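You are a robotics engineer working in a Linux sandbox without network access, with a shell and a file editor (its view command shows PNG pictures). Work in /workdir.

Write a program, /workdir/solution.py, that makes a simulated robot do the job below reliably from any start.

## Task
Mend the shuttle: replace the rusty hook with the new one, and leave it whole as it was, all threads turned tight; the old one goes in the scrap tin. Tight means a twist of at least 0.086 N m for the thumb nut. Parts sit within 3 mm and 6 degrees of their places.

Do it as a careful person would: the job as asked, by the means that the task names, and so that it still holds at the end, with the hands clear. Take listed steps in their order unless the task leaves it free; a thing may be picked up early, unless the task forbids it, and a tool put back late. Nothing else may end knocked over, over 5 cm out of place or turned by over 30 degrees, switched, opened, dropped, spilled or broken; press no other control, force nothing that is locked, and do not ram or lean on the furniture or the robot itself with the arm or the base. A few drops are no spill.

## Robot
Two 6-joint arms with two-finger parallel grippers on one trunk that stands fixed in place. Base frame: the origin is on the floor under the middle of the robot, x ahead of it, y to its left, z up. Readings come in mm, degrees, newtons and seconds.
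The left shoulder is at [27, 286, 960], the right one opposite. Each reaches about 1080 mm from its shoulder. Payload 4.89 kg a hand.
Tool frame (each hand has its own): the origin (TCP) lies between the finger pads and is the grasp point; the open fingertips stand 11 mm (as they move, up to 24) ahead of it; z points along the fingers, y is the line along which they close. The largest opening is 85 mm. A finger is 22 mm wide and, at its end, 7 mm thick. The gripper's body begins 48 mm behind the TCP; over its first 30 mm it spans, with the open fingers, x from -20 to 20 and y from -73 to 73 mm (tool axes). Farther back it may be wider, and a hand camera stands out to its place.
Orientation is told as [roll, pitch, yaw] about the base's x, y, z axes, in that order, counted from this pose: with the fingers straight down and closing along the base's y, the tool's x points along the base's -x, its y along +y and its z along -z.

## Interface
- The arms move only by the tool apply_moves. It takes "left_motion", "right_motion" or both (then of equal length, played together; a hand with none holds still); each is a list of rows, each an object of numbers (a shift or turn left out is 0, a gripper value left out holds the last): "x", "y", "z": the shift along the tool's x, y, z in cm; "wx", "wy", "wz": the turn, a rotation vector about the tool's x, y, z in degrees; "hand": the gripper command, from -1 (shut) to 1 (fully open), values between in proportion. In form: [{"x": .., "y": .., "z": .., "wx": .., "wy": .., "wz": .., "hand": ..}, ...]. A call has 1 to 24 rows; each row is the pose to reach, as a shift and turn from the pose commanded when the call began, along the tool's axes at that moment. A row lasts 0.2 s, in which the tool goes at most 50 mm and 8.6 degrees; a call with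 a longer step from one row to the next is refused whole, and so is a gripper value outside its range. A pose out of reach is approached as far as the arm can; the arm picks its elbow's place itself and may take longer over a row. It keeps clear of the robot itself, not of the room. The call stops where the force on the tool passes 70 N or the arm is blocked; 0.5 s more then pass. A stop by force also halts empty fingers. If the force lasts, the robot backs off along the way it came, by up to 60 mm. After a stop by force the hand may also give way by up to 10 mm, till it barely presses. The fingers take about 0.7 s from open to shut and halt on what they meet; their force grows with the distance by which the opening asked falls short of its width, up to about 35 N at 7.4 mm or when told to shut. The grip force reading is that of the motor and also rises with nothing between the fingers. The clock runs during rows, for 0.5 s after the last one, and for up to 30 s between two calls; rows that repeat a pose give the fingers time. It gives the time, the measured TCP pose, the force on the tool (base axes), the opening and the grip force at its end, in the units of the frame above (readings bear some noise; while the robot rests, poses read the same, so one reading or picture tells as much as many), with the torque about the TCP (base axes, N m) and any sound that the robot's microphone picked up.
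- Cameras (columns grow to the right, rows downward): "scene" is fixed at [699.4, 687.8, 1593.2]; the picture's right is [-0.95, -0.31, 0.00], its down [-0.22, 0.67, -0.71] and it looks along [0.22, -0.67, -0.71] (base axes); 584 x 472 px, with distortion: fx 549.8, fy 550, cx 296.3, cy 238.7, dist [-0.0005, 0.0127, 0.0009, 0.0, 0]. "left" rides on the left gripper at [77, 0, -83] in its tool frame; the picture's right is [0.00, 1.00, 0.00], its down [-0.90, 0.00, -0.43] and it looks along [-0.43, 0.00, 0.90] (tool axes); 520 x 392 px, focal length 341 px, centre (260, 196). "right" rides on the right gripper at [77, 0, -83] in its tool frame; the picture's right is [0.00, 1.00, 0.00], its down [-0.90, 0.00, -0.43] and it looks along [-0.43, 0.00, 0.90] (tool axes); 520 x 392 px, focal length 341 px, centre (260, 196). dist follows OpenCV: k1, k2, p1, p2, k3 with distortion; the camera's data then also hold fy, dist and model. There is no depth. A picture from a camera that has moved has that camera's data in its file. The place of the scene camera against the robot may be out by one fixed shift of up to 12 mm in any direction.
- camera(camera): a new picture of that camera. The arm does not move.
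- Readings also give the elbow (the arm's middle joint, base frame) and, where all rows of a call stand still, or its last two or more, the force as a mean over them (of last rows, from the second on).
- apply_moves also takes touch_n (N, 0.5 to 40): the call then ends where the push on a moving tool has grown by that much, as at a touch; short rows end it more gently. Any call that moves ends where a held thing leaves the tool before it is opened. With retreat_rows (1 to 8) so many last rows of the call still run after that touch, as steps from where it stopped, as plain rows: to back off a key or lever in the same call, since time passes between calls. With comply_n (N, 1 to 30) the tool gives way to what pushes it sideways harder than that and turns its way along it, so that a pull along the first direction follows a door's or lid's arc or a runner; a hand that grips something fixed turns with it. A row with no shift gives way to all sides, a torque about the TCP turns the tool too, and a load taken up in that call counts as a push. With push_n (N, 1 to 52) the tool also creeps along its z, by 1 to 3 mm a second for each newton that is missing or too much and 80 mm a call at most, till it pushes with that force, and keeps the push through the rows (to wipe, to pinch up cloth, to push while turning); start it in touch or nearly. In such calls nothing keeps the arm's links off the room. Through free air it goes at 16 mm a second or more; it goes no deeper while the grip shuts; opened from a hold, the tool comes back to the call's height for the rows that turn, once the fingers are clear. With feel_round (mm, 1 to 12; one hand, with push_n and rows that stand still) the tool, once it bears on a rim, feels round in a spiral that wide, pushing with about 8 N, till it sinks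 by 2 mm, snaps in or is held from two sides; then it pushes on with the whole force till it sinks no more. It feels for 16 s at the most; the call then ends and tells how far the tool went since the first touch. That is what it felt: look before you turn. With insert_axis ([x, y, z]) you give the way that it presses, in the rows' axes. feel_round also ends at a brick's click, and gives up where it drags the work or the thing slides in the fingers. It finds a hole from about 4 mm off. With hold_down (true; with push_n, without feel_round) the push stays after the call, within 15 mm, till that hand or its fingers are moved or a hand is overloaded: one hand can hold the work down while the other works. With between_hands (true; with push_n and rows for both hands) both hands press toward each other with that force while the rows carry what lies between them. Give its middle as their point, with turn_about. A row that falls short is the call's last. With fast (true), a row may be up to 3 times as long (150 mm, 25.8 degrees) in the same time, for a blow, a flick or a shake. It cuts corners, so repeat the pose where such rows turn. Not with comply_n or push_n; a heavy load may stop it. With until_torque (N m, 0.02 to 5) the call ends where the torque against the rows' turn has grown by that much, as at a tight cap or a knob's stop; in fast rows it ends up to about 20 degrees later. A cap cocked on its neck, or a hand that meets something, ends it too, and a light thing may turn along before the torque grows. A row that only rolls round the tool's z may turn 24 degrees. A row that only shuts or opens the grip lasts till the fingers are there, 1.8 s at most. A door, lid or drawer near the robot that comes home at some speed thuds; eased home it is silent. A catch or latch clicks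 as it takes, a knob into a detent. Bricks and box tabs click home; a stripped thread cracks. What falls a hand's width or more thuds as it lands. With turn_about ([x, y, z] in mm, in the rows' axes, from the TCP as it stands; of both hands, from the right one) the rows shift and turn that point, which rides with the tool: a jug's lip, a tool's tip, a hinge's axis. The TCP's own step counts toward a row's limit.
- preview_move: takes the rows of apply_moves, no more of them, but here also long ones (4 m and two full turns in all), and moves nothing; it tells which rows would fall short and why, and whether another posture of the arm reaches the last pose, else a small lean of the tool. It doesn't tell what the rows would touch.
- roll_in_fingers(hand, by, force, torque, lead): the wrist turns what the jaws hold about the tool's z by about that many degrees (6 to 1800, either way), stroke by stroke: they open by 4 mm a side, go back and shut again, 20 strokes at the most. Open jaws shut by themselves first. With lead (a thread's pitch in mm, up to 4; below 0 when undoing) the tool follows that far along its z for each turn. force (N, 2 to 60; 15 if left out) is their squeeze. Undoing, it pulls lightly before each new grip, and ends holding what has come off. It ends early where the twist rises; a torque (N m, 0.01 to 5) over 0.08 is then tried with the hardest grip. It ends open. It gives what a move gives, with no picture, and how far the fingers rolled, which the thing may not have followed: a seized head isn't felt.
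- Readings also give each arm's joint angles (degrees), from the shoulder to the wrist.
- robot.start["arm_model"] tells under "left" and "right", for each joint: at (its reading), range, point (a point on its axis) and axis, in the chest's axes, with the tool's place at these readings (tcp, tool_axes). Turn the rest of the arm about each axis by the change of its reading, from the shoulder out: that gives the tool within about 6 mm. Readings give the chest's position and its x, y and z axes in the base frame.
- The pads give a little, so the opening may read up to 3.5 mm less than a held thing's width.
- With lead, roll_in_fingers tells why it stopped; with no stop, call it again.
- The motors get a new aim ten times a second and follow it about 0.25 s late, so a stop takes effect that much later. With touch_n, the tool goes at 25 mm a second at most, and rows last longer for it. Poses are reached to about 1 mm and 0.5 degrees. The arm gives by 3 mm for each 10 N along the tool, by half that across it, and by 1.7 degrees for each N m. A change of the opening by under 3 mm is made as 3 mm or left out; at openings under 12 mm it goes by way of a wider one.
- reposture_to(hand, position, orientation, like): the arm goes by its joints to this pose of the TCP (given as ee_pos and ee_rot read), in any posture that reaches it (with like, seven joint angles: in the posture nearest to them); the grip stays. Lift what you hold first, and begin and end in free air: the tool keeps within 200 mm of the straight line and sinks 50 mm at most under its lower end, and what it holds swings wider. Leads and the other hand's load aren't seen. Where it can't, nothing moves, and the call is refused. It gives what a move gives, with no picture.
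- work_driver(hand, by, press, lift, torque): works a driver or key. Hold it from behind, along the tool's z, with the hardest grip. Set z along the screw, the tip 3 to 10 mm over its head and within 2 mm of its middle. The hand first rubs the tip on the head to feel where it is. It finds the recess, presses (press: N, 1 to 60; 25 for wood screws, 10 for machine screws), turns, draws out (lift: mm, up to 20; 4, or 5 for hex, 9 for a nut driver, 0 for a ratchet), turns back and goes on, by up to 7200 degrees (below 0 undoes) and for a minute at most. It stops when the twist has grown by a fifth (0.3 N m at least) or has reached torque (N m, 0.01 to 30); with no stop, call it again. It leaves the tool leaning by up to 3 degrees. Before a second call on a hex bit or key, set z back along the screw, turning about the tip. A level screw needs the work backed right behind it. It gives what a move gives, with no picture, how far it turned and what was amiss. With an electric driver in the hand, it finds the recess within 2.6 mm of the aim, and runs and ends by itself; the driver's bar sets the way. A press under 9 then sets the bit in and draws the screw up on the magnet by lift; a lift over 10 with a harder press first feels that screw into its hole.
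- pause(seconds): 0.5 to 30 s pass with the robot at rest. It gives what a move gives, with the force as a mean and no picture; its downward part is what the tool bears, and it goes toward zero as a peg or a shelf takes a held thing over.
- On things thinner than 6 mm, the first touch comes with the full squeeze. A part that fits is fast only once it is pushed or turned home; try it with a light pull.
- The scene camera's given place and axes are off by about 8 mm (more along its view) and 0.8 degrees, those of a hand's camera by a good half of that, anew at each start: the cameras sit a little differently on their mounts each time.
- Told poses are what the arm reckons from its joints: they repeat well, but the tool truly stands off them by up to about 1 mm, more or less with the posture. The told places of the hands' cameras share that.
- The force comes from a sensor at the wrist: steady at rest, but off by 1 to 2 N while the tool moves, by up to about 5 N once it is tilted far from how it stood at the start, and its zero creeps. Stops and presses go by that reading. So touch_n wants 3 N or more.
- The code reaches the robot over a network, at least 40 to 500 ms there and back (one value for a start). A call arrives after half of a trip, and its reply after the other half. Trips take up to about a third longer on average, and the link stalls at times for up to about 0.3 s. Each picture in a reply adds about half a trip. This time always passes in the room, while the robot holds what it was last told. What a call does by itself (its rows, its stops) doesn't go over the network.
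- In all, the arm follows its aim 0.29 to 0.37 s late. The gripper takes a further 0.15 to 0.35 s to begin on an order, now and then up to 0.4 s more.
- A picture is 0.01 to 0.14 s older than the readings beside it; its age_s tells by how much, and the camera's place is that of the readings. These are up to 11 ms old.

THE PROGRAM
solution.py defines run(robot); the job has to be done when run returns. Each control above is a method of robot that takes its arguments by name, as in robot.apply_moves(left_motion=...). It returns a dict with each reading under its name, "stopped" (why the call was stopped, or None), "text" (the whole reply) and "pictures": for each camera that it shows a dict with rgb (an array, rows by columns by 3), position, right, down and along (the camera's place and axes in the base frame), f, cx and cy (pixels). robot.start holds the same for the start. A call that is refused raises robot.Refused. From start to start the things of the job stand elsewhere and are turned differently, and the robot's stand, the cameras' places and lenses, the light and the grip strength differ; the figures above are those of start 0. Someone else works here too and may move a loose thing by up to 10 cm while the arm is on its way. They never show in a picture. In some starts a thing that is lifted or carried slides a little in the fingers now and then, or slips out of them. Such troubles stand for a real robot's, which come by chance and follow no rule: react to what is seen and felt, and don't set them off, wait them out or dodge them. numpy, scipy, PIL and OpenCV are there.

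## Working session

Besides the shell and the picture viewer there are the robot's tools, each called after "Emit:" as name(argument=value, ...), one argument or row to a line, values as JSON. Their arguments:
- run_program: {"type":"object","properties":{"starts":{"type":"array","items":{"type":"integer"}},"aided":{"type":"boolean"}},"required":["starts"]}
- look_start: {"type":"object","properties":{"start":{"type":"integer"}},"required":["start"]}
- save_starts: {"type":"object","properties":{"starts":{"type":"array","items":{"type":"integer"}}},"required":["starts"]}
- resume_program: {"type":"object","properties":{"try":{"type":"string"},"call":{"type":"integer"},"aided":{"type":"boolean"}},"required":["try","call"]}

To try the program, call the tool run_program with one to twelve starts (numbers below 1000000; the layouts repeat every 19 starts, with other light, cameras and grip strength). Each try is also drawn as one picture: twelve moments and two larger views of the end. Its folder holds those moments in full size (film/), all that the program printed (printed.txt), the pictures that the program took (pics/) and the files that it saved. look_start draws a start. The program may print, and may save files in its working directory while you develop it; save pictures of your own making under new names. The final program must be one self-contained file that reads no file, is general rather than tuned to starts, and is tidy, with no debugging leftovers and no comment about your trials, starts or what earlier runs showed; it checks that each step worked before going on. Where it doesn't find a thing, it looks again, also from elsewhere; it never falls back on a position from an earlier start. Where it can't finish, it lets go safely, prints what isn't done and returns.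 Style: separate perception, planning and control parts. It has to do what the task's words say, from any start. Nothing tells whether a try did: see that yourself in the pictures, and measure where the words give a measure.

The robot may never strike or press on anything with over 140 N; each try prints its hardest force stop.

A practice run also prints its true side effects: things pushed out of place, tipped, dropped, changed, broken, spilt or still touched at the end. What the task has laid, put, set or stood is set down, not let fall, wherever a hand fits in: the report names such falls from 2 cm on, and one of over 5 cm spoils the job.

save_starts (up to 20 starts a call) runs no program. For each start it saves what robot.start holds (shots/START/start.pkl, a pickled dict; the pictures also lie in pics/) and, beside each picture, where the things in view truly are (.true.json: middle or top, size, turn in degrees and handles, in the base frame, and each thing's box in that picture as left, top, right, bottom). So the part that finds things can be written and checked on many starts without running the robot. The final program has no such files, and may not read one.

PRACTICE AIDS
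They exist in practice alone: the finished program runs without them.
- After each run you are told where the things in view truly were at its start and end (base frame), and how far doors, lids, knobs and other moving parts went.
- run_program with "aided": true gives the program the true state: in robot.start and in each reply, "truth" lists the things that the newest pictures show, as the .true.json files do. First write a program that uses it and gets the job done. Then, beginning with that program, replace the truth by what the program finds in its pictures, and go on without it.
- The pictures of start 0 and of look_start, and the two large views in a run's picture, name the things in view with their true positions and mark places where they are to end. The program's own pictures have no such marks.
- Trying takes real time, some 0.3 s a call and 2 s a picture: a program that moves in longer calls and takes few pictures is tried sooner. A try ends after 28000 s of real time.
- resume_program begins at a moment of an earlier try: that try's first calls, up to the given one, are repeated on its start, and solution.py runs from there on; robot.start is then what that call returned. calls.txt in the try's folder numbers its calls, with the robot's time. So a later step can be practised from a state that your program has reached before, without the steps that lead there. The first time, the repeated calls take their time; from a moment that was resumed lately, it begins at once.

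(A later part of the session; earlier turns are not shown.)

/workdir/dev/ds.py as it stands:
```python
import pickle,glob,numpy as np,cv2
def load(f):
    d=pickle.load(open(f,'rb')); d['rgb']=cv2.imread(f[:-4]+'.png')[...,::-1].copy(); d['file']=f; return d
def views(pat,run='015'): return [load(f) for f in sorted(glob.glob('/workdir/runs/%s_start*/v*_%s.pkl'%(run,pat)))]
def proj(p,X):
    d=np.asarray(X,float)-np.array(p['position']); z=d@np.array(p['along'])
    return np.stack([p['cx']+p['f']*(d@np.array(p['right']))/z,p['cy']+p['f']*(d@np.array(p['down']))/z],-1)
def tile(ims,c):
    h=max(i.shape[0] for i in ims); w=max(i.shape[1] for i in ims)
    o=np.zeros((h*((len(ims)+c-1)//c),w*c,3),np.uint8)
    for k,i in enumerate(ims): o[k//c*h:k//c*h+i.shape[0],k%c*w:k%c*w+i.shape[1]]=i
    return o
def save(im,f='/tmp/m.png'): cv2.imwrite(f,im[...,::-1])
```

```bash
cd /workdir; sed -n 262,300p src/d_bench.py; sed -n 1,75p src/e_planning.py; cat dev/inject.py dev/flip.py dev/guard.py dev/build.sh dev/ctx.sh dev/show.sh
```

```text
def measure_hold(view, bench, part, hold):
    """Where a part sits between the fingers, in the tool frame; None if it isn't seen.

    One picture can't tell how far along its line of sight a small part is, so a
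    small offset is taken to lie across that line and a large one to be a slide down."""
    shape, others, tool = part.kind.shape, bench.things(part), view.tool
    across = unit(np.cross(hold.p - CAMERA_MOUNT.p, (0, -1, 0)))
    slides = np.arange(2, part.kind.faces[0].depth, 0.5)
    shifts = np.vstack([np.arange(-2.4, 1.3, 0.3)[:, None] * across @ tool.R.T, -slides[:, None] * UP])
    turning = part.kind.symmetry and not (part.kind.drum and (tool * hold).tilt > 40)
    guesses = [tool * hold * Pose(R=turn(z=yaw)) for yaw in span(24 if turning else 0, 2)]
    rough = max((rate([view], shape, guess, others, shifts, soft=True) for guess in guesses), key=lambda s: s.score)
    spread = (0.15, 0.5, 0.15, FIXED, FIXED, 4 if turning else FIXED)
    pose = refine([(view, shape, others)], rough.pose, spread, tool.R)
    return tool.inverse() * pose if rate([view], shape, pose, others).score > SEEN else None


def beak_yaw(views, bench, hook):
    """How far a seated hook is turned against the machine, by the ribs and the blunt end of its beak."""
    frame, radii = bench.machine * hook.seat, np.arange(12.5, 20.1, 0.25)
    points = np.stack([around(radius, 360, -3.0) for radius in radii])
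    band, hub = (radii >= 14.5) & (radii <= 18), Shape(skin=-0.7).cylinder(12.0, (-3.5, 7.5))
    sums = np.zeros((3, 360))
    for view in views:
        shade = sample(view.colour[..., 2], view.project(frame(points)))
        fine, wide = (gaussian_filter1d(shade, sigma, order=1, mode="wrap") for sigma in (1, 5))
        ribs = gaussian_filter1d(shade, 1.5, axis=0, order=2)
        shown = view.shows(frame(points[band].reshape(-1, 3)), [(hub, frame)]).reshape(-1, 360)
        sums += (np.sqrt(np.abs([fine - wide, ribs, np.ones(shade.shape)]))[:, band] * shown).sum(1)
    steps, ribs = (sums[:2] / sums[:2].sum(1, keepdims=True) * sums[2].sum() + 3) / (sums[2] + 3)
    behind = np.roll(uniform_filter1d(ribs, BEAK_LENGTH, mode="wrap"), BEAK_LENGTH // 2 + 5)
    return wrap(np.argmax(steps / np.median(steps) + 4 * behind) + 1 - BEAK_END)

# =============================================================================
# Planning
# =============================================================================
DOWN = np.diag([-1.0, 1.0, -1.0])   # the tool's axes with the fingers straight down
SIDES = {"right": -1, "left": 1}
FULL_STRETCH = 808.0                # from an arm's second joint to its wrist
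WORK_YAW = 90.0                     # against the machine: a finger on either side of its free arm
ROW = -153.0                        # the parts are laid out along this x of the machine's frame
BEYOND = 128.0                      # the y at which any part is clear of the free arm's end
OVERHEAD = 175.0                    # the tool's height over the table at which it clears the machine
HOVER = 35.0                        # how far over a grasp the hand stops to look
LEANS = (0, -8, 8, -15, 15, -22, 22, -30, 30, -38, 38, -46, 46, -54, 54)
GRIP_STYLES = [(lean, 0) for lean in LEANS] + list(itertools.product((0, -15, 15), (-6, 6)))  # with an offset
STEEPEST = 58.0                     # the fingers' greatest slant


# ---- the arms ---------------------------------------------------------------
def stance(p, yaw, lean=0.0):
    """A tool pose; a lean below 0 points the fingers away from the hand's camera."""
    return Pose(p, turn(y=lean, z=yaw) @ DOWN)


REST = {side: stance((500, 380 * sign, 1090), 0) for side, sign in SIDES.items()}


@dataclass
class Posture:
    stretch: float          # from the arm's second joint to its wrist
    heading: float          # the way the arm points
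    angles: np.ndarray      # the tool's roll, pitch and yaw, with the yaw taken as the wrist gets there
    joints: np.ndarray      # where the three joints of the wrist are

    @property
    def feasible(self):
        return self.stretch < FULL_STRETCH and abs(self.angles[2] - self.heading) < 155


def posture(side, tool):
    """How an arm stands for a tool pose."""
    sign, fingers = SIDES[side], tool.R[:, 2]
    shoulder, wrist = np.array([60, 420 * sign, 960]), tool.p - 242 * fingers
    x, y, _ = wrist - shoulder
    heading = np.arctan2(y, x) + sign * np.arcsin(min(134 / np.hypot(x, y), 1))
    ahead = np.array([np.cos(heading), np.sin(heading), 0])
    inward = sign * np.array([ahead[1], -ahead[0], 0])
    link = unit((fingers @ ahead) * UP - fingers[2] * ahead)
    joints = wrist - np.cumsum([0 * link, 100 * link, 134 * inward], 0)
    R = tool.R @ DOWN
    roll, pitch, yaw, heading = np.degrees([np.arctan2(R[2, 1], R[2, 2]), -np.arcsin(R[2, 0]),
                                            np.arctan2(R[1, 0], R[0, 0]), heading])
    return Posture(np.linalg.norm(joints[2] - shoulder), heading,
                   np.array([roll, pitch, heading + wrap(yaw - heading)]), joints)


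def wrist_overlap(terrain, postures):
    """How far the wrist has to rise for its housings to be over everything."""
    return terrain.overlap(np.vstack([posture.joints for posture in postures]), 55.0) + 65


def accessible(terrain, side, tool):
    """Whether the arm can come down to the pose from over the machine."""
    high, low = tool.shifted(UP * max(terrain.level + OVERHEAD - tool.p[2], 0)), posture(side, tool)
    return (low.feasible and posture(side, high).feasible and wrist_overlap(terrain, [low]) < 0
            and terrain.overlap(high(hand_points(85)), 11.0) < 20)


def within_reach(side, tool):
    """The pose, with the fingers pointed outward as far as it takes to reach high over it."""
    outward = turn(z=posture(side, tool).heading)
    leaned = (Pose(tool.p, outward @ turn(y=-lean) @ outward.T @ tool.R) for lean in range(0, 21, 4))
    return next((pose for pose in leaned if posture(side, pose.shifted(UP * OVERHEAD)).feasible), tool)


def between(side, start, goal, mm, degrees):
    """Poses on the straight way to the goal, in steps of at most that size."""


# ---- development: open the fingers on the way, to practise the recoveries ----
import random as _rnd
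_inj={'armed':0,'gone':set(),'seen':[],'dropped':None,'rng':None}
_HAZ=1/14.
_play=Arm.play
def _play2(s,rows,**k):
    j=_st['job']
    if _inj['rng'] is None: _inj['rng']=_rnd.Random(str(s.link.robot.start['right_ee_pos'])+str(s.link.robot.start['pictures']['scene']['rgb'].sum()))
    if _inj['armed'] and j.held and not k.get('push_n') and 'x' in rows[0]:
        seat=j.bench.machine(j.held.part.seat.p)
        for i,r in enumerate(rows):
            at=s.tool*Pose(np.array([r['x'],r['y'],r['z']])*10); c=at(j.held.hold.p)
            free=np.hypot(*(c-seat)[:2])>5 or c[2]>j.bench.level+122
            if c[2]>j.bench.level+60 and free and _inj['rng'].random()<(1/70. if k.get('touch_n') else 1/16.):
                rows=[dict(q) for q in rows[:i+3]]
                for q in rows[max(i-1,0):]: q['hand']=min((s.width+7)/42.5-1,1)
                _inj['armed']-=1; _inj['dropped']=j.held.part; _inj['seen']=[]
                _play(s,rows,**k); _log('>> DROP',j.held.part.name,'at',np.round(j.bench.machine.inverse()(s.tool(j.held.hold.p))))
                _play(s,[{'hand':min((s.width+7)/42.5-1,1)}]); _play(s,[{'hand':-1}]); j.check_grip(); return 'stopped: dropped'
    return _play(s,rows,**k)
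Arm.play=_play2
_pic1=Arm.picture
def _pic2(s):
    r=_pic1(s); p=_inj['dropped']
    if p:
        c=[t for t in _st['truth'] if (p.name.split()[-1] in t['name'] if 'hook' not in p.name else t['name']==p.name) and ('case' in t['name'])==('case' in p.name) and 'centre' in t]
        c=[t for t in c if not any(o is not p and o.pose and 'nut' in o.name and 'nut' in p.name and np.linalg.norm(o.pose.p-t['centre'])<8 for o in _st['job'].bench.parts)]
        _inj['seen']+=c[:1]
    return r
Arm.picture=_pic2
_search=Handler.search
def _search2(s,part):
    if part is not _inj['dropped']: return _search(s,part)
    n0=_st['n']; err=None
    try: _search(s,part)
    except Failure as e: err=e
    t=_inj['seen'][-1] if _inj['seen'] else None; _inj['dropped']=None
    ok=bool(t and part.pose and np.linalg.norm(part.pose.p-t['centre'])<3)
    _log('>> LANDED',part.name,t and (np.round(s.bench.machine.inverse()(t['centre'])),t['tilt']),'found',ok,_ps(part.pose),'views',n0+1,_st['n'])
    if t and not ok:
        n0=_st['n']
        for vp in itertools.islice(viewpoints(s.bench,s.arm.side,np.array(t['centre']),80),3):
            try: s.look_from(*vp)
            except Mishap: pass
        _log('>> EXTRA',part.name,t['centre'],t['tilt'],'views',n0+1,_st['n'])
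    if err: raise err
Handler.search=_search2
_transfer3=Handler.transfer
def _flipping(s): return int(s.link.robot.start['pictures']['scene']['rgb'].sum())%4==0
def _transfer4(s,part,target,put):
    _inj['armed']=0 if _flipping(s) else 1
    try: _transfer3(s,part,target,put); _log('>> DONE',part.name)
    except Failure as e:
        _log('>> LOST',part.name,e); _inj['armed']=0; raise
Handler.transfer=_transfer4


# ---- development: turn parts over in the row, to practise righting them ----
_fl={'part':None}; _INV=Pose(R=INVERTED)
_confirm0,_measure0,_search0=confirm,measure_hold,Handler.search
def confirm(v,b,p,**k):
    if p is not _fl['part']: return _confirm0(v,b,p,**k)
    keep=p.pose; p.pose=keep*_INV; r=_confirm0(v,b,p,**k); p.pose=keep
    return r and r*_INV
def measure_hold(v,b,p,h):
    return h if p is _fl['part'] else _measure0(v,b,p,h)
def _search9(s,p):
    _search0(s,p)
    if p is _fl['part']: s.bench.place(p,p.pose*_INV)
Handler.search=_search9
_transfer9=Handler.transfer
def _transfer10(s,part,target,put):
    _transfer9(s,part,target,put)
    b=s.bench
    if _flipping(s) and target is in_row and part in (b.case,b.nuts[0]):
        _log('>> FLIP',part.name); kind=part.kind
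        if part is not b.case: part.kind=nut_kind(False)
        _fl['part']=part; b.place(part,part.pose*_INV)
        for _ in range(4):
            if part.pose.tilt>10: _transfer9(s,part,in_row,put)
        _fl['part']=None; part.kind=kind; b.place(part,None); _log('>> FLIPPED',part.name)
Handler.transfer=_transfer10


# ---- development: bound the real time of a try ----
class _Abort(BaseException): pass
_T0=_time.time(); _LIMIT=3600
_call3=Link.call
def _call4(s,control,**k):
    if _time.time()-_T0>_LIMIT: _log('>> TIME'); raise _Abort()
    return _call3(s,control,**k)
Link.call=_call4
_run5=run
def run(robot):
    global _T0
    _T0=_time.time()
    try: _run5(robot)
    except _Abort: print('aborted')
    _log('>> REAL %.0f'%(_time.time()-_T0))
#!/bin/bash
# build.sh [extra dev files...] ; with "clean" builds the final program
cd /workdir
if [ "$1" = clean ]; then cat src/[a-z]_*.py > solution.py; else cat src/[a-z]_*.py dev/wrap.py "$@" > solution.py; fi
python -m py_compile solution.py && wc -l solution.py
#!/bin/bash
# ctx.sh run [before] [after] : context around mishaps
grep -n -B${2:-12} -A${3:-8} '^!!' /workdir/runs/$1/log.txt | sed -e 's/np.float64//g' -e 's/array//g' -e 's/  */ /g' -e 's/stopped in row [0-9]* ([a-z]* hand): /STOP /' | cut -c1-210
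#!/bin/bash
# show.sh run from to
sed -n "$2,$3p" /workdir/runs/$1/log.txt | sed -e 's/np.float64//g' -e 's/array//g' -e 's/  */ /g' -e 's/stopped in row [0-9]* ([a-z]* hand): /STOP /' -e "s/'//g" -e 's/, /,/g' | cut -c1-${4:-200}
```

```bash
cd /workdir; cat dev/lib.py; cat dev/debug*.py 2>/dev/null | head -150; ls dev runs | head -150
```

```text
import sys,glob,os; sys.path.insert(0,'/workdir/dev')
from ds import load,views as dsviews,tile,save
import pickle
for _f in sorted(glob.glob('/workdir/src/[a-z]_*.py')): exec(compile(open(_f).read(),_f,'exec'))
np.set_printoptions(suppress=True,precision=2,linewidth=170)
R0=np.diag([-1.,1,-1])
def pic(d): return dict(d['pic'],rgb=d['rgb'])
def toolpose(d): return Pose(d['p'],turn(*d['rpy'])@R0)
_m={}
def mount(run,side):
    f='/workdir/runs/%s/mount_%s.pkl'%(run,side)
    if (run,side) not in _m:
        if os.path.exists(f): _m[run,side]=Pose(*pickle.load(open(f,'rb')))
        else:
            ds=[d for d in map(load,sorted(glob.glob('/workdir/runs/%s/v*_cal.pkl'%run))) if d['side']==side]
            m=_m[run,side]=calibrate_mount([(pic(d),d['w']) for d in ds]); pickle.dump((m.p,m.R),open(f,'wb'))
    return _m[run,side]
def view(d,m=None): return View(pic(d),toolpose(d),d['w'],m or mount(d['file'].split('/')[3],d['side']))
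def get(run,pat): return [load(f) for f in sorted(glob.glob('/workdir/runs/%s/v*_%s.pkl'%(run,pat)))]
RUNS=[r.split('/')[-1] for r in sorted(glob.glob('/workdir/runs/01[45]_start*'))]
def tpose(t): return Pose(t['centre'],turn(z=t['yaw']+90))
def truth(d,name,near=None):
    c=[t for t in d['truth'] if name in t['name'] and 'centre' in t]; near=d['p'] if near is None else near
    return min(c,key=lambda t:np.linalg.norm(np.array(t['centre'][:2])-near[:2])) if c else None
def overlay(d,v,items,scale=3,box=None):
    box=box or (0,0,520,392); im=cv2.resize(d['rgb'][box[1]:box[3],box[0]:box[2]],None,fx=scale,fy=scale,interpolation=cv2.INTER_CUBIC)
    for k,(sh,po) in enumerate(items):
        pc=v.outline(sh,po,[it for j,it in enumerate(items) if j!=k],4)[0]
        for p in v.project(po(pc[:,0])):
            p=(p-box[:2]+0.5)*scale-0.5; cv2.circle(im,(int(p[0]*16),int(p[1]*16)),18,(0,255,0),-1,cv2.LINE_AA,4)
    return im
def around_px(v,p,h):
    u=v.project(np.array(p,float)).astype(int); u=np.clip(u,h,[520-h,392-h]); return (u[0]-h,u[1]-h,u[0]+h,u[1]+h)
def dm(m):
    return np.r_[m.p-CAMERA_MOUNT.p,Rotation.from_matrix(m.R@CAMERA_MOUNT.R.T).as_rotvec(degrees=True)]
K={'nut':(nut_kind(),'thumb nut'),'bobbin':(bobbin_kind(),'wound bobbin'),'case':(case_kind(),'bobbin case'),'new':(hook_kind('steel'),'new hook'),'old':(hook_kind('rust'),'rusty hook'),'ring':(ring_kind(),'race ring'),'cover':(cover_kind(),'shuttle cover')}
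def per_edge(v,sh,po,others=(),reach=2.5):
    out={}
    items=[('c',c) for c in sh.circles]+[('r',r) for r in sh.rods]
    for k,(t,e) in enumerate(items):
        s=Shape(sh.skin); s.solids=sh.solids; s.circles=[e] if t=='c' else []; s.rods=[e] if t=='r' else []
        eye=po.inverse()(v.camera.p); pc=s.edges(eye,3*v.mm_per_pixel(po.p)); pc=pc[v.shows(po(pc[:,0]),others)]
        if len(pc)<3: continue
        px,n=v.trace(po(pc)); q,st=v.snap(px,n,reach)
        if t=='c':
            c=np.array([0,e[2],e[1]]); d=unit(pc[:,0]-c); dr=((v.project(po(pc[:,0]+d*0.1))-px)*n).sum(1)/0.1; dz=((v.project(po(pc[:,0]+UP*0.1))-px)*n).sum(1)/0.1
            out['c r%.1f z%.1f y%.0f'%e]=np.c_[dr,dz,((q-px)*n).sum(1),st]
        else:
            d=pc[:,0]-(e[0]+e[1])/2 if e[2] and abs(e[0][0])+abs(e[1][0])==0 else pc[:,0].copy(); w=unit(e[1]-e[0]); d=d-np.outer(d@w,w); d[:,2]=0; d=unit(d)
            dr=((v.project(po(pc[:,0]+d*0.1))-px)*n).sum(1)/0.1; dz=((v.project(po(pc[:,0]+UP*0.1))-px)*n).sum(1)/0.1
            out['l %s %s'%(e[0],e[1])]=np.c_[dr,dz,((q-px)*n).sum(1),st]
    return out
def report(acc):
    for k,a in acc.items():
        a=np.concatenate(a); w=np.clip(a[:,3]/10,0,1); x=np.zeros(2)
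        for _ in range(8):
            W=w/(1+((a[:,2]-a[:,:2]@x)/0.5)**2); x=np.linalg.solve(a[:,:2].T@(a[:,:2]*W[:,None])+np.diag([1,len(a)*0.02]),a[:,:2].T@(W*a[:,2]))
        print('    ',k,'n',len(a),'dr,dz',x,'str %.0f'%np.median(a[:,3]),'mad %.2f'%np.median(abs(a[:,2]-a[:,:2]@x)))
def bench_from(d,S=None):
    """bench from the truth in a dumped view"""
    b=Bench(); T=d['truth']
    m=[t for t in T if 'machine' in t['name']]
    b.machine=Pose(np.array(m[0]['centre'])-[69,-140,67],turn(z=m[0]['yaw']+90)) if m else Pose(S)
    nuts=list(b.nuts)
    for t in T:
        n=t['name']
        p={'shuttle cover':b.cover,'bobbin case':b.case,'wound bobbin':b.bobbin,'race ring':b.ring,'rusty hook':b.old_hook,'new hook':b.new_hook}.get(n)
        if n=='thumb nut': p=nuts.pop() if t['centre'][1]>b.machine.p[1] and len(nuts)>1 else nuts.pop(0)
        if n=='scrap tin': b.tin.pose=Pose(np.array(t['top'])+[0,0,7] if 'top' in t else t['centre'],turn(z=t['yaw']+90))
        if p:
            po=Pose(t['centre'],turn(x=180 if t['tilt']>170 else 0,z=t['yaw']+90))
            if p in (b.old_hook,b.new_hook): po.p[2]+=0.5
            b.place(p,po)
    return b
def runS(run): return np.array(truth(get(run,'surveyR')[0],'cover')['centre'])-[0,0,110]
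def part_of(b,kind,near):
    c={'cover':[b.cover],'case':[b.case],'bobbin':[b.bobbin],'ring':[b.ring],'old':[b.old_hook],'new':[b.new_hook],'nut':b.nuts}[kind]
    c=[p for p in c if p.pose]
    return min(c,key=lambda p:np.linalg.norm(p.pose.p[:2]-near[:2])) if c else None
def dump(run,n): return load(glob.glob('/workdir/runs/%s/v%03d_*.pkl'%(run,n))[0])
def state(d):
    """bench and view as the program had them"""
    s=d['state']; b=Bench(); b.machine=Pose(*s['machine']); b.worker=s['worker']
    b.parts=[p for p in b.parts if p.name in s['parts']]
    for p in b.parts:
        po,la,se=s['parts'][p.name]; p.pose=po and Pose(*po); p.last=la and Pose(*la); p.seated=se
    b.tall=[Prism(o,740,1010) for o in s['tall']]
    return b,view(d,Pose(*s['mount']))
def byname(b,n): return [p for p in b.parts if p.name==n][0]
dev:
aided1.py
base.py
beak_ds.py
build.sh
col.py
ctx.sh
ds.py
ed.py
flip.py
guard.py
inject.py
kin.py
lib.py
logit.py
mont.py
p_tight.py
show.sh
t1.py
t2.py
t_bench.py
t_find.py
t_hook.py
t_loc.py
t_loc2.py
t_plan.py
t_some.py
t_why.py
vis0.py
wrap.py

runs:
002_start0
003_start0
004_start0
005_start0
006_start0
007_start0
008_start1
008_start2
008_start3
008_start4
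009_start0
010_start0
011_start0
012_start0
013_start1
013_start12
013_start13
013_start15
013_start18
013_start2
013_start3
013_start4
013_start5
013_start6
013_start7
013_start8
014_start1
015_start12
015_start13
015_start15
015_start16
015_start18
015_start2
015_start3
015_start4
015_start5
015_start6
015_start7
015_start8
016_start6
017_start6
018_start0
018_start1
018_start15
018_start4
018_start5
018_start7
019_start2
019_start6
020_start2
020_start6
021_start10
021_start11
021_start12
021_start13
021_start14
021_start16
021_start17
021_start18
021_start3
021_start6
021_start8
021_start9
022_start100
022_start101
022_start102
022_start103
022_start104
022_start105
022_start106
022_start107
022_start108
022_start109
022_start110
022_start111
023_start1
023_start112
023_start113
023_start114
023_start13
023_start15
023_start16
023_start17
023_start18
023_start2
023_start4
023_start7
024_start115
024_start116
024_start117
024_start118
024_start119
024_start120
024_start121
024_start122
024_start123
024_start124
024_start125
024_start18
025_start130
025_start131
025_start132
025_start133
025_start134
025_start135
025_start136
025_start137
025_start138
025_start139
025_start140
025_start141
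026_start200
026_start201
026_start202
026_start203
026_start204
026_start205
026_start206
```

```bash
cd /workdir; cat dev/wrap.py; for r in 145 156; do echo "=== $r"; grep -n '^>>\|^!!' runs/028_start$r/log.txt | sed -e 's/np.float64//g' -e 's/array//g' -e 's/  */ /g' | cut -c1-170; done
```

```text
# ---- development wrapper ----
import pickle as _pk, time as _time, traceback as _tb
_f=open('log.txt','w'); np.set_printoptions(suppress=True,precision=1)
def _log(*a): print(*a,file=_f,flush=True)
_st={'n':0,'truth':[],'calls':0,'job':None}
def _ps(p): return 'None' if p is None else '%s y%.1f t%.0f'%(np.round(p.p,1),p.yaw,p.tilt)
_call=Link.call
def _call2(s,control,**k):
    r=_call(s,control,**k); _st['calls']+=1
    side=k.get('hand') or ('left' if 'left_motion' in k else 'right'); R=s.reply
    ex=[l[:100] for l in R['text'].split('\n') if not l.startswith(('time_s','left_','right_','chest','left joints','right joints','stops so far')) and 'changed by as much' not in l]
    opt={a:b for a,b in k.items() if 'motion' not in a and a!='hand'}
    _log('      c%d %.0f %s %s %s w%.1f F%s T%.2f'%(_st['calls'],R['time_s'],side[0],R[side+'_ee_pos'],R[side+'_ee_rot'],R[side+'_width'],R[side+'_ft_force'],R[side+'_wrist_torque'][2]),opt or '',ex or '')
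    return r
Link.call=_call2
def _picture(s):
    r=s.link.robot.camera(camera=s.side); _st['calls']+=1; _st['n']+=1; pic=dict(r['pictures'][s.side]); rgb=pic.pop('rgb')
    _st['truth']=r.get('truth',[]); j=_st['job']; b=j.bench
    st=dict(machine=(b.machine.p,b.machine.R),parts={p.name:(p.pose and (p.pose.p,p.pose.R),p.last and (p.last.p,p.last.R),p.seated) for p in b.parts},tall=[t.outline for t in b.tall],
            load=j.held and j.held.part.name,hold=j.held and (j.held.hold.p,j.held.hold.R),mount=(s.mount.p,s.mount.R),worker=b.worker)
    import sys; fr=sys._getframe(1); names=[]
    while fr:
        if fr.f_code.co_name in('calibrate','survey','look_at_shuttle','search','inspect','approach','carry','set_down','fit','align_beak'): names.append(fr.f_code.co_name)
        fr=fr.f_back
    tag={'calibrate':'cal'}.get(names[0],names[0]) if names else 'x'
    _pk.dump(dict(pic=pic,side=s.side,p=s.tool.p,rpy=s.reading('ee_rot'),w=s.width,truth=_st['truth'],tag=tag,t=s.link.reply['time_s'],state=st),open('v%03d_%s.pkl'%(_st['n'],tag),'wb'))
    cv2.imwrite('v%03d_%s.png'%(_st['n'],tag),rgb[...,::-1]); _log('    v%03d %s c%d'%(_st['n'],tag,_st['calls']))
    return r['pictures'][s.side]
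Arm.picture=_picture
def _true(part,near):
    c=[t for t in _st['truth'] if (part.name.split()[-1] in t['name'] if 'hook' not in part.name else t['name']==part.name) and ('case' in t['name'])==('case' in part.name) and 'centre' in t]
    if not c: return ''
    t=min(c,key=lambda t:np.linalg.norm(np.array(t['centre'])-near)); return '| true %s y%.0f t%s'%(t['centre'],wrap(t['yaw']+90),t.get('tilt'))
def _trace(name,fmt):
    f=globals()[name]
    def g(*a,**k):
        t=_time.process_time(); r=f(*a,**k); _log('   ',name,fmt(r,*a),'(%.1fs)'%(_time.process_time()-t)); return r
    globals()[name]=g
_trace('confirm',lambda r,v,b,p,*a:'%s %s sc %s %s'%(p.name,_ps(r),r and '%.2f'%rate([v],p.kind.shape,r,b.things(p)).score,_true(p,p.pose.p)))
_trace('leads',lambda r,v,b,p,*a:'%s %s %s'%(p.name,'; '.join('%s %.2f'%(_ps(s.pose),s.score) for s in r[:2]),_true(p,p.last.p)))
_trace('locate',lambda r,v,f,b,p,*a:'%s %s %s'%(p.name,_ps(r and r.pose),r and '%.2f'%r.score))
_trace('measure_hold',lambda r,v,b,p,h:'%s %s -> %s world %s %s'%(p.name,np.round(h.p,1),r and np.round(r.p,1),_ps(r and v.tool*r),_true(p,v.tool.p)))
_trace('track_machine',lambda r,*a:_ps(r)+str([(t['centre'],t['yaw']) for t in _st['truth'] if 'machine' in t['name']]))
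_trace('find_machine',lambda r,*a:_ps(r))
_trace('plan_grasp',lambda r,b,p,*a:'%s %s'%(p.name,r and (r.side,np.round(r.tool.p,1),np.round(posture(r.side,r.tool).angles),r.opening)))
_transfer=Handler.transfer
def _transfer2(s,part,landing,put): _log('== %s %s'%(part.name,landing.__name__)); return _transfer(s,part,landing,put)
Handler.transfer=_transfer2
_init=Handler.__init__
def _init2(s,robot): _init(s,robot); _st['job']=s
Handler.__init__=_init2
for _c in (Mishap,Failure):
    def _mk(c):
        def i(s,*a): Exception.__init__(s,*a); _log('!! %s %s'%(c.__name__,a))
        c.__init__=i
    _mk(_c)
_sink=Mender.sink
def _sink2(s,tool): _log('    sink to',_ps(tool)); r=_sink(s,tool); _log('    sunk',r,np.round(s.arm.tool.p-tool.p,1)); return r
Mender.sink=_sink2
_run=run
def run(robot):
    try: _run(robot)
    except Exception: _log(_tb.format_exc()); raise
    _log('END')
=== 145
54:>> DONE cover
85:>> DONE bobbin case
86:>> FLIP bobbin case
133:!! Mishap ("it doesn't stand where it was put",)
168:>> DONE bobbin case
169:>> FLIPPED bobbin case
199:!! Mishap ("it isn't between the fingers",)
238:>> DONE bobbin
264:>> DONE inner thumb nut
265:>> FLIP inner thumb nut
293:>> DONE inner thumb nut
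313:>> DONE inner thumb nut
314:>> FLIPPED inner thumb nut
355:>> DONE outer thumb nut
379:>> DONE race ring
405:>> DONE rusty hook
454:>> DONE new hook
482:!! Mishap ("it isn't between the fingers",)
526:>> DONE race ring
539:!! Mishap ("it isn't between the fingers",)
586:!! Mishap ('it slides past its thread, so it is upside down',)
661:!! Mishap ("it isn't between the fingers",)
807:!! Mishap ('it slides past its thread, so it is upside down',)
808:!! Failure ("the outer thumb nut couldn't be put in its place",)
809:>> LOST outer thumb nut the outer thumb nut couldn't be put in its place
828:>> REAL 1927
=== 156
43:>> DROP cover at [ 0. 73. 168.]
47:!! Mishap ("it isn't between the fingers",)
63:>> LANDED cover (([ 0., 13., 124.]), 17) found True [ 845.1 -136.3 864.5] y179.1 t163 views 12 15
91:>> DONE cover
114:>> DROP bobbin case at [ 1. 128. 53.]
118:!! Mishap ("it isn't between the fingers",)
134:>> LANDED bobbin case (([-1., 91., 8.]), 180) found True [844.3 -59.7 747.1] y139.3 t180 views 23 25
164:>> DONE bobbin case
177:>> DROP bobbin at [ 1. 0. 136.]
181:!! Mishap ("it isn't between the fingers",)
216:>> LANDED bobbin (([ -0., -0., 115.]), 0) found True [ 845.4 -150.1 854.6] y0.1 t0 views 31 36
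238:>> DONE bobbin
254:>> DROP inner thumb nut at [ 1. -39. 140.]
258:!! Mishap ("it isn't between the fingers",)
271:>> LANDED inner thumb nut (([ -0., -38., 118.]), 0) found True [ 845.3 -187.8 857.7] y45.0 t0 views 41 43
293:>> DONE inner thumb nut
308:>> DROP outer thumb nut at [ -0. 38. 139.]
312:!! Mishap ("it isn't between the fingers",)
325:>> LANDED outer thumb nut (([ -0., 38., 118.]), 0) found True [ 845. -112.2 857.7] y69.6 t0 views 48 50
348:>> DONE outer thumb nut
364:>> DROP race ring at [-33. 128. 82.]
368:!! Mishap ("it isn't between the fingers",)
383:>> LANDED race ring (([-22., 128., 4.]), 0) found True [823.2 -22. 743.6] y-17.9 t0 views 55 57
410:>> DONE race ring
425:>> DROP rusty hook at [ 0. 128. 59.]
429:!! Mishap ("it isn't between the fingers",)
443:>> LANDED rusty hook (([ -1., 127., 7.]), 0) found True [844.1 -21. 747.1] y0.1 t0 views 63 65
472:>> DONE rusty hook
504:>> DROP new hook at [-110. 131. 71.]
508:!! Mishap ("it isn't between the fingers",)
524:>> LANDED new hook (([-84., 129., 7.]), 0) found True [761.6 -20.5 747.1] y-127.2 t0 views 74 76
553:>> DONE new hook
609:>> DROP race ring at [ 0. 0. 134.]
613:!! Mishap ("it isn't between the fingers",)
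627:>> LANDED race ring (([ -0., 45., 100.]), 29) found True [ 845.4 -104.6 840.4] y-1.5 t29 views 87 89
681:>> DONE race ring
697:>> DROP outer thumb nut at [ 0. 39. 132.]
701:!! Mishap ("it isn't between the fingers",)
717:>> LANDED outer thumb nut (([-17., 133., 8.]), 90) found True [828.9 -15.4 748.6] y-101.3 t90 views 97 99
757:!! Mishap ('it slides past its thread, so it is upside down',)
938:!! Mishap ("it doesn't stand where it was put",)
1001:!! Failure ("the outer thumb nut couldn't be put in its place",)
1002:>> LOST outer thumb nut the outer thumb nut couldn't be put in its place
1016:>> REAL 3159
```

```bash
cd /workdir; dev/show.sh 028_start145 527 830 230 | grep -v '^ c[0-9]' 
```

```text
== outer thumb nut in_seat
 plan_grasp outer thumb nut (right,([592. ,0.4,764.1]),([-0.,-0.,90.]),29.8) (0.5s)
 v083 approach c390
 confirm outer thumb nut [591.9 0.7 745.1] y22.4 t0 sc 0.83 | true [592.0,0.0,746.0] y23 t0 (0.0s)
!! Mishap ("it isnt between the fingers",)
 v084 search c397
 leads outer thumb nut [591.4 27.1 756.7] y22.6 t0 0.87; [603.8 0.4 748.7] y91.9 t90 0.66 | true [605.0,1.0,748.0] y1 t90 (0.8s)
 v085 inspect c400
 leads outer thumb nut [591.5 26. 756.7] y22.6 t0 0.70; [604.1 -0. 748.7] y-87.5 t90 0.65 | true [605.0,1.0,748.0] y1 t90 (0.6s)
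 v086 inspect c404
 leads outer thumb nut [604.2 0.3 748.7] y-86.5 t90 0.71; [586.5 30.9 756.7] y22.6 t0 0.54 | true [605.0,1.0,748.0] y1 t90 (0.5s)
 locate outer thumb nut [591.5 31.5 746.4] y22.6 t2 0.77 (0.5s)
 v087 search c407
 leads inner thumb nut [591.7 27.9 758.3] y-0.1 t0 0.88; [604. 0.1 748.7] y90.5 t90 0.71 | true [592.0,32.0,746.0] y157 t180 (0.8s)
 v088 inspect c409
 leads inner thumb nut [604.5 0. 748.7] y90.6 t90 0.75; [591.7 25.2 758.3] y-0.1 t0 0.70 | true [592.0,32.0,746.0] y157 t180 (0.6s)
 v089 inspect c413
 leads inner thumb nut [604.2 0.3 748.7] y-89.6 t90 0.80; [585.7 30.9 758.3] y-0.1 t0 0.60 | true [592.0,32.0,746.0] y157 t180 (0.5s)
 locate inner thumb nut [604.4 0.2 748.7] y88.9 t90 0.77 (0.5s)
 plan_grasp outer thumb nut (right,([591.3,30.7,765.2]),([-1.,-2.,90.]),29.8) (0.4s)
 v090 approach c418
 confirm outer thumb nut [591.6 31.4 746.4] y22.6 t2 sc 0.80 | true [592.0,32.0,746.0] y157 t180 (0.0s)
 v091 carry c426
 measure_hold outer thumb nut [ 0.2 -0. 19. ] -> [ 0.2 -0.1 19.1] world [745. -11.3 870.5] y-0.6 t0 | true [745.0,-11.0,870.0] y135 t178 (0.0s)
 sink to [745. -11.4 876.7] y67.2 t180
!! Mishap (it slides past its thread,so it is upside down,)
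 v092 carry c436
 measure_hold outer thumb nut [ 0.2 -0.1 19.1] -> [ 0.1 -0.1 19.1] world [591.6 -38.6 772.8] y179.9 t180 | true [592.0,-38.0,773.0] y135 t178 (0.0s)
 v093 set_down c440
 confirm outer thumb nut [592. -38.7 745.6] y179.7 t180 sc 0.80 | true [593.0,-39.0,746.0] y135 t180 (0.0s)
 v094 look_at_shuttle c445
 track_machine [744.7 -49.6 739.7] y-0.3 t0[([814.0,-190.0,807.0],-90.0)] (0.2s)
 plan_grasp outer thumb nut (right,([587.7,-48.9,764. ]),([ -0.,54.,-113.]),29.8) (0.3s)
 v095 approach c452
 confirm outer thumb nut [591.8 -38.6 745.6] y179.7 t180 sc 0.81 | true [593.0,-39.0,746.0] y135 t180 (0.0s)
 v096 carry c457
 measure_hold outer thumb nut [-8.4 0. 19.4] -> [-8.2 -0. 19.6] world [591.3 31.4 783.1] y-176.1 t108 | true [592.0,32.0,784.0] y115 t108 (0.0s)
 v097 set_down c462
 confirm outer thumb nut [597.4 37.6 748.6] y-1.8 t90 sc 0.53 | true [598.0,38.0,748.0] y92 t90 (0.1s)
 plan_grasp outer thumb nut (right,([597.7,26.6,768.7]),([ -0.,-15.,92.]),29.8) (1.1s)
 v098 approach c468
 confirm outer thumb nut [597.7 36.5 748.6] y-164.6 t90 sc 0.61 | true [598.0,38.0,748.0] y92 t90 (0.1s)
 v099 carry c473
 measure_hold outer thumb nut [-5.4 0. 22.5] -> [-5.2 0. 22.6] world [592. -39. 803.] y-0.7 t20 | true [592.0,-39.0,802.0] y23 t20 (0.0s)
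 v100 set_down c478
 confirm outer thumb nut [591.6 -37.1 745.1] y-0.3 t0 sc 0.81 | true [592.0,-37.0,746.0] y22 t0 (0.0s)
 plan_grasp outer thumb nut (right,([591.6,-37.1,764.1]),([ 0.,0.,67.]),29.8) (0.4s)
 v101 approach c483
 confirm outer thumb nut [591.5 -36.2 745.1] y-0.3 t0 sc 0.78 | true [592.0,-37.0,746.0] y22 t0 (0.0s)
!! Mishap ("it isnt between the fingers",)
 v102 search c493
 leads outer thumb nut [704. 77.6 745.2] y-0.3 t0 0.81; [703.9 77.7 745.7] y179.7 t180 0.77 | true [705.0,78.0,746.0] y-4 t0 (1.2s)
 v103 inspect c496
 leads outer thumb nut [703.8 77.8 745.7] y179.7 t180 0.78; [703.9 78. 745.2] y-0.3 t0 0.77 | true [705.0,78.0,746.0] y-4 t0 (1.5s)
 v104 inspect c500
 leads outer thumb nut [704.2 77.4 745.7] y179.7 t180 0.84; [704.5 77.5 745.2] y-0.3 t0 0.76 | true [705.0,78.0,746.0] y-4 t0 (0.9s)
 locate outer thumb nut [704. 77.5 745.7] y179.7 t180 0.81 (0.6s)
 plan_grasp outer thumb nut (right,([705.1,80.1,766.2]),([ 0.,8.,67.]),29.8) (8.5s)
 v105 approach c505
 confirm outer thumb nut [704. 77.6 745.7] y179.7 t180 sc 0.79 | true [705.0,78.0,746.0] y-4 t0 (0.0s)
 v106 carry c512
 measure_hold outer thumb nut [-0.3 0. 21. ] -> [ 0.1 0.1 21.3] world [591.6 -38.5 796.5] y179.6 t180 | true [592.0,-39.0,797.0] y0 t1 (0.0s)
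 v107 set_down c517
 confirm outer thumb nut [591.7 -39.4 745.6] y179.7 t180 sc 0.80 | true [592.0,-39.0,746.0] y0 t0 (0.0s)
 plan_grasp outer thumb nut (right,([587.4,-49.6,764. ]),([ 0.,54.,-113.]),29.8) (0.8s)
 v108 approach c523
 confirm outer thumb nut [591.8 -39.2 745.6] y179.7 t180 sc 0.82 | true [592.0,-39.0,746.0] y0 t0 (0.0s)
 v109 carry c527
 measure_hold outer thumb nut [-8.5 0. 19.4] -> [-8.5 0.1 19.4] world [591.4 -39.2 774.1] y179.8 t180 | true [592.0,-39.0,775.0] y0 t0 (0.0s)
 v110 set_down c531
 confirm outer thumb nut [591.9 -39.1 745.6] y179.7 t180 sc 0.80 | true [592.0,-39.0,746.0] y0 t0 (0.0s)
 plan_grasp outer thumb nut (right,([587.6,-49.3,764. ]),([ -0.,54.,-113.]),29.8) (1.9s)
 v111 approach c533
 confirm outer thumb nut [591.9 -39. 745.6] y179.7 t180 sc 0.80 | true [592.0,-39.0,746.0] y0 t0 (0.0s)
 v112 carry c539
 measure_hold outer thumb nut [-8.9 0. 19.7] -> [-9.3 0. 19.4] world [591.4 30.4 784.2] y-176.2 t108 | true [592.0,31.0,785.0] y4 t70 (0.0s)
 v113 carry c541
 measure_hold outer thumb nut [-9.3 0. 19.4] -> [-9.3 0.1 19.4] world [592.3 -38.7 779.3] y179.8 t180 | true [593.0,-38.0,780.0] y0 t2 (0.0s)
 v114 set_down c545
 confirm outer thumb nut [591.5 -38.2 745.6] y179.7 t180 sc 0.81 | true [592.0,-38.0,746.0] y-1 t0 (0.0s)
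 plan_grasp outer thumb nut (right,([587.2,-48.4,764. ]),([ -0.,54.,-113.]),29.8) (1.6s)
 v115 approach c546
 confirm outer thumb nut [591.5 -38.2 745.6] y179.7 t180 sc 0.80 | true [592.0,-38.0,746.0] y-1 t0 (0.0s)
 v116 carry c550
 measure_hold outer thumb nut [-9. 0. 19.1] -> [-8.8 0. 19.3] world [591. -38.2 773.5] y179.8 t180 | true [592.0,-38.0,774.0] y0 t0 (0.0s)
 v117 set_down c554
 confirm outer thumb nut [591.6 -38.8 745.6] y179.7 t180 sc 0.79 | true [592.0,-39.0,746.0] y0 t0 (0.0s)
 plan_grasp outer thumb nut (right,([587.3,-49. ,764. ]),([ -0.,54.,-113.]),29.8) (5.3s)
 v118 approach c555
 confirm outer thumb nut [591.6 -38.8 745.6] y179.7 t180 sc 0.80 | true [592.0,-39.0,746.0] y0 t0 (0.0s)
 v119 carry c559
 measure_hold outer thumb nut [-9.4 -0. 19.4] -> [-9.2 -0. 19.6] world [591.7 -39.3 773.1] y179.9 t180 | true [592.0,-39.0,774.0] y0 t0 (0.0s)
 v120 carry c562
 measure_hold outer thumb nut [-9.2 -0. 19.6] -> [-9.3 -0.1 19.6] world [592.7 31.3 784.8] y-176.6 t109 | true [593.0,32.0,785.0] y3 t71 (0.0s)
 v121 set_down c567
 confirm outer thumb nut [597.1 36.9 748.6] y-0.2 t90 sc 0.54 | true [598.0,37.0,748.0] y92 t90 (0.1s)
 plan_grasp outer thumb nut (right,([597.5,26. ,768.7]),([ -0.,-15.,92.]),29.8) (3.3s)
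 v122 approach c573
 confirm outer thumb nut [597.2 35.9 748.6] y0.9 t90 sc 0.66 | true [598.0,37.0,748.0] y92 t90 (0.1s)
 v123 carry c578
 measure_hold outer thumb nut [-5.1 0. 22. ] -> [-4.9 -0. 22.2] world [592.4 -39.3 805.2] y0.3 t20 | true [593.0,-39.0,804.0] y157 t159 (0.0s)
 v124 set_down c583
 confirm outer thumb nut [591.6 -37.1 745.1] y-0.3 t0 sc 0.79 | true [592.0,-36.0,746.0] y158 t180 (0.0s)
 plan_grasp outer thumb nut (right,([591.6,-37.1,764.1]),([ 0.,0.,112.]),23.8) (1.2s)
 v125 approach c589
 confirm outer thumb nut [591.1 -36.3 745.1] y-0.3 t0 sc 0.61 | true [592.0,-36.0,746.0] y158 t180 (0.0s)
 v126 carry c598
 measure_hold outer thumb nut [-0.1 0. 18.8] -> [-0.3 0.1 18.6] world [744.9 -11.7 871.2] y-45.5 t0 | true [745.0,-12.0,872.0] y149 t180 (0.0s)
 sink to [744.9 -11.9 876.2] y67.2 t180
!! Mishap (it slides past its thread,so it is upside down,)
!! Failure ("the outer thumb nut couldnt be put in its place",)
>> LOST outer thumb nut the outer thumb nut couldnt be put in its place
 v127 carry c607
 measure_hold outer thumb nut [-0.3 0.1 18.6] -> [-0.2 0.2 18.7] world [591.4 -38.6 773.8] y179.6 t180 | true [592.0,-39.0,775.0] y-166 t180 (0.0s)
 v128 set_down c611
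 confirm outer thumb nut [592.8 -39. 745.6] y179.7 t180 sc 0.65 | true [593.0,-39.0,746.0] y-166 t180 (0.0s)
END
>> REAL 1927
```

```bash
cd /workdir; dev/show.sh 028_start156 717 1005 230 | grep -v '^ c[0-9]' 
```

```text
>> LANDED outer thumb nut (([-17.,133.,8.]),90) found True [828.9 -15.4 748.6] y-101.3 t90 views 97 99
 plan_grasp outer thumb nut (right,([818.2,-13.2,768.6]),([ -0.,-15.,-11.]),29.8) (2.0s)
 v100 approach c528
 confirm outer thumb nut [829.4 -15.5 748.6] y-101.2 t90 sc 0.70 | true [829.0,-16.0,748.0] y-11 t90 (0.1s)
 v101 carry c536
 measure_hold outer thumb nut [-5.4 0. 21.4] -> [-4.9 0.1 21.9] world [ 692.4 -109.7 783.8] y-0.1 t160 | true [692.0,-109.0,784.0] y156 t160 (0.0s)
 v102 set_down c540
 confirm outer thumb nut [ 692.7 -107.8 745.1] y-0.2 t0 sc 0.73 | true [693.0,-107.0,746.0] y157 t180 (0.0s)
 plan_grasp outer thumb nut (right,([ 692.7,-107.8,764.1]),([ 0.,0.,67.]),29.8) (0.5s)
 v103 approach c545
 confirm outer thumb nut [ 694.1 -106.5 745.1] y-0.2 t0 sc 0.78 | true [693.0,-107.0,746.0] y157 t180 (0.0s)
 v104 carry c554
 measure_hold outer thumb nut [ 0.4 0. 18.7] -> [ 0.6 0. 18.8] world [ 845.7 -112.2 871.2] y-0.2 t0 | true [845.0,-113.0,872.0] y158 t180 (0.0s)
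 sink to [ 846. -110.9 876.5] y67.3 t180
!! Mishap (it slides past its thread,so it is upside down,)
 v105 carry c563
 measure_hold outer thumb nut [ 0.6 0. 18.8] -> [ 0.7 0.1 18.9] world [ 692.5 -108.5 773.5] y179.8 t180 | true [692.0,-109.0,774.0] y158 t180 (0.0s)
 v106 set_down c567
 confirm outer thumb nut [ 692.8 -109.4 745.6] y179.8 t180 sc 0.82 | true [693.0,-110.0,746.0] y158 t180 (0.0s)
 v107 look_at_shuttle c572
 track_machine [ 845.4 -149.9 739.6] y-0.2 t0[([914.0,-290.0,807.0],-90.0)] (0.2s)
 plan_grasp outer thumb nut (right,([ 692.8,-109.4,764.9]),([ -0.,-0.,112.]),29.8) (4.8s)
 v108 approach c577
 confirm outer thumb nut None sc None | true [693.0,-110.0,746.0] y158 t180 (0.0s)
 v109 search c581
 leads outer thumb nut [ 692.5 -109.1 745.1] y179.8 t0 0.91; [ 692.2 -109.2 745.6] y-0.2 t180 0.89 | true [693.0,-110.0,746.0] y158 t180 (1.4s)
 v110 inspect c583
 leads outer thumb nut [ 692.4 -109.2 745.6] y-0.2 t180 0.85; [ 692.5 -108.9 745.1] y179.8 t0 0.85 | true [693.0,-110.0,746.0] y158 t180 (1.0s)
 v111 inspect c587
 leads outer thumb nut [ 692.9 -109.1 745.6] y-0.2 t180 0.79; [ 693.5 -109.1 745.1] y179.8 t0 0.78 | true [693.0,-110.0,746.0] y158 t180 (0.6s)
 locate outer thumb nut [ 692.8 -109.2 745.6] y-0.2 t180 0.81 (0.6s)
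 plan_grasp outer thumb nut (right,([688.6,-98.9,764. ]),([ -0.,54.,112.]),29.8) (0.3s)
 v112 approach c593
 confirm outer thumb nut [ 692.8 -109.6 745.6] y-0.2 t180 sc 0.76 | true [693.0,-110.0,746.0] y158 t180 (0.0s)
 v113 carry c598
 measure_hold outer thumb nut [-8.8 0. 19.9] -> [-8.9 0.1 19.9] world [692.4 -98.8 783.7] y-4.3 t108 | true [692.0,-100.0,784.0] y121 t108 (0.0s)
 v114 set_down c603
 confirm outer thumb nut [ 704.4 -102.8 748.6] y174.0 t90 sc 0.69 | true [704.0,-103.0,748.0] y86 t90 (0.1s)
 plan_grasp outer thumb nut (right,([705.2,-92.5,765.7]),([ 0.,54.,86.]),29.8) (0.7s)
 v115 approach c608
 confirm outer thumb nut [ 704.2 -102.8 748.6] y-3.3 t90 sc 0.57 | true [704.0,-103.0,748.0] y86 t90 (0.1s)
 v116 carry c613
 measure_hold outer thumb nut [-7.9 0. 18.6] -> [-8. -0.1 18.5] world [ 692.4 -110.4 837.8] y179.9 t20 | true [692.0,-110.0,838.0] y111 t20 (0.0s)
 v117 set_down c618
 confirm outer thumb nut [ 692.8 -110.7 745.1] y179.8 t0 sc 0.86 | true [693.0,-112.0,746.0] y112 t0 (0.0s)
 plan_grasp outer thumb nut (right,([ 692.8,-110.7,764.1]),([ -0.,-0.,112.]),29.8) (0.5s)
 v118 approach c623
 confirm outer thumb nut None sc None | true [693.0,-112.0,746.0] y112 t0 (0.0s)
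 v119 search c627
 leads outer thumb nut [ 692.8 -111.9 745.1] y179.8 t0 0.91; [ 692.5 -111.7 745.6] y-0.2 t180 0.88 | true [693.0,-112.0,746.0] y112 t0 (1.2s)
 v120 inspect c629
 leads outer thumb nut [ 692.8 -111.3 745.1] y179.8 t0 0.87; [ 692.8 -111.5 745.6] y-0.2 t180 0.83 | true [693.0,-112.0,746.0] y112 t0 (1.0s)
 v121 inspect c633
 leads outer thumb nut [ 693. -111.7 745.6] y-0.2 t180 0.82; [ 693.6 -111.7 745.1] y179.8 t0 0.79 | true [693.0,-112.0,746.0] y112 t0 (0.6s)
 locate outer thumb nut [ 692.9 -111.7 745.6] y-0.2 t180 0.82 (0.5s)
 plan_grasp outer thumb nut (right,([ 688.7,-101.4,764. ]),([ -0.,54.,112.]),29.8) (0.4s)
 v122 approach c639
 confirm outer thumb nut [ 692.9 -112. 745.6] y-0.2 t180 sc 0.76 | true [693.0,-112.0,746.0] y112 t0 (0.0s)
 v123 carry c644
 measure_hold outer thumb nut [-8.6 0. 20.1] -> [-8.5 0.1 20.2] world [692.1 -99.3 783.3] y-3.5 t108 | true [692.0,-101.0,784.0] y90 t72 (0.0s)
 v124 set_down c648
 confirm outer thumb nut [ 697.8 -103.7 748.6] y170.0 t90 sc 0.70 | true [698.0,-104.0,748.0] y84 t90 (0.1s)
 plan_grasp outer thumb nut (right,([699.1,-92.9,768.6]),([ -0.,-15.,-97.]),29.8) (1.9s)
 v125 approach c654
 confirm outer thumb nut [ 697.9 -103.1 748.6] y173.1 t90 sc 0.58 | true [698.0,-104.0,748.0] y84 t90 (0.1s)
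 v126 carry c661
 measure_hold outer thumb nut [-4.5 -0. 22. ] -> [-4.7 -0.1 21.8] world [ 692.4 -108.9 838.1] y-0.3 t20 | true [692.0,-109.0,838.0] y-70 t160 (0.0s)
 v127 set_down c667
 confirm outer thumb nut [ 691.9 -109. 745.1] y-0.2 t0 sc 0.76 | true [692.0,-108.0,746.0] y-68 t180 (0.1s)
 plan_grasp outer thumb nut (right,([ 691.9,-109. ,764.1]),([ 0.,0.,112.]),29.8) (0.6s)
 v128 approach c672
 confirm outer thumb nut None sc None | true [692.0,-108.0,746.0] y-68 t180 (0.0s)
 v129 search c676
 leads outer thumb nut [ 692.4 -107.9 745.1] y-0.2 t0 0.90; [ 692.2 -108. 745.6] y179.8 t180 0.88 | true [692.0,-108.0,746.0] y-68 t180 (1.4s)
 v130 inspect c678
 leads outer thumb nut [ 692.3 -107.7 745.1] y-0.2 t0 0.86; [ 692.2 -108. 745.6] y179.8 t180 0.85 | true [692.0,-108.0,746.0] y-68 t180 (1.1s)
 v131 inspect c682
 leads outer thumb nut [ 692.5 -108.3 745.6] y179.8 t180 0.77; [ 693.1 -108.3 745.1] y-0.2 t0 0.76 | true [692.0,-108.0,746.0] y-68 t180 (0.7s)
 locate outer thumb nut [ 692.5 -108.3 745.6] y179.8 t180 0.81 (0.5s)
 plan_grasp outer thumb nut (right,([ 692.5,-108.3,764.9]),([ -0.,-0.,112.]),29.8) (5.2s)
 v132 approach c687
 confirm outer thumb nut None sc None | true [692.0,-108.0,746.0] y-68 t180 (0.0s)
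 v133 carry c691
 measure_hold outer thumb nut [ 0.6 0. 18.9] -> None world None | true [692.0,-108.0,774.0] y-68 t180 (0.0s)
 v134 set_down c695
 confirm outer thumb nut None sc None (0.0s)
!! Mishap ("it doesnt stand where it was put",)
 v135 search c700
 leads outer thumb nut [ 692.4 -107.6 745.1] y179.8 t0 0.92; [ 692.2 -107.6 745.6] y-0.2 t180 0.90 (1.2s)
 v136 inspect c702
 leads outer thumb nut [ 692.1 -107.5 745.6] y-0.2 t180 0.86; [ 692.3 -107.2 745.1] y179.8 t0 0.85 (1.0s)
 v137 inspect c706
 leads outer thumb nut [ 692.6 -108.1 745.6] y-0.2 t180 0.79; [ 693.1 -108.1 745.1] y179.8 t0 0.78 (0.6s)
 locate outer thumb nut [ 692.6 -108.1 745.6] y-0.2 t180 0.80 (0.7s)
 plan_grasp outer thumb nut (right,([688.4,-97.8,764. ]),([ -0.,54.,112.]),29.8) (1.4s)
 v138 approach c712
 confirm outer thumb nut [ 692.6 -108.2 745.6] y-0.2 t180 sc 0.77 (0.0s)
 v139 carry c717
 measure_hold outer thumb nut [-8. -0. 19.3] -> [-8.2 0.1 19.2] world [692. -98.3 783.4] y-4.0 t109 | true [692.0,-99.0,784.0] y-90 t109 (0.0s)
 v140 carry c719
 measure_hold outer thumb nut [-8.2 0.1 19.2] -> [-8.1 -0. 19.2] world [ 693.6 -109.8 780. ] y-0.4 t180 | true [693.0,-110.0,780.0] y-69 t180 (0.0s)
 v141 set_down c723
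 confirm outer thumb nut [ 692.6 -109.2 745.6] y-0.2 t180 sc 0.78 | true [692.0,-109.0,746.0] y-69 t180 (0.0s)
 plan_grasp outer thumb nut (right,([688.4,-98.9,764. ]),([ -0.,54.,112.]),29.8) (1.7s)
 v142 approach c724
 confirm outer thumb nut [ 692.6 -109.2 745.6] y-0.2 t180 sc 0.77 | true [692.0,-109.0,746.0] y-69 t180 (0.0s)
 v143 carry c729
 measure_hold outer thumb nut [-8.4 0. 19.7] -> [-8.7 0.2 19.5] world [691.9 -98.8 783.4] y-4.4 t108 | true [692.0,-100.0,784.0] y-91 t108 (0.0s)
 v144 set_down c734
 confirm outer thumb nut [ 697.3 -104. 748.6] y172.7 t90 sc 0.69 | true [697.0,-104.0,748.0] y-96 t90 (0.1s)
 plan_grasp outer thumb nut (right,([698.5,-93.1,768.6]),([ 0.,15.,84.]),29.8) (1.1s)
 v145 approach c739
 confirm outer thumb nut [ 697.5 -104. 748.6] y178.8 t90 sc 0.56 | true [697.0,-104.0,748.0] y-96 t90 (0.1s)
!! Failure ("the outer thumb nut couldnt be put in its place",)
>> LOST outer thumb nut the outer thumb nut couldnt be put in its place
 v146 carry c745
```

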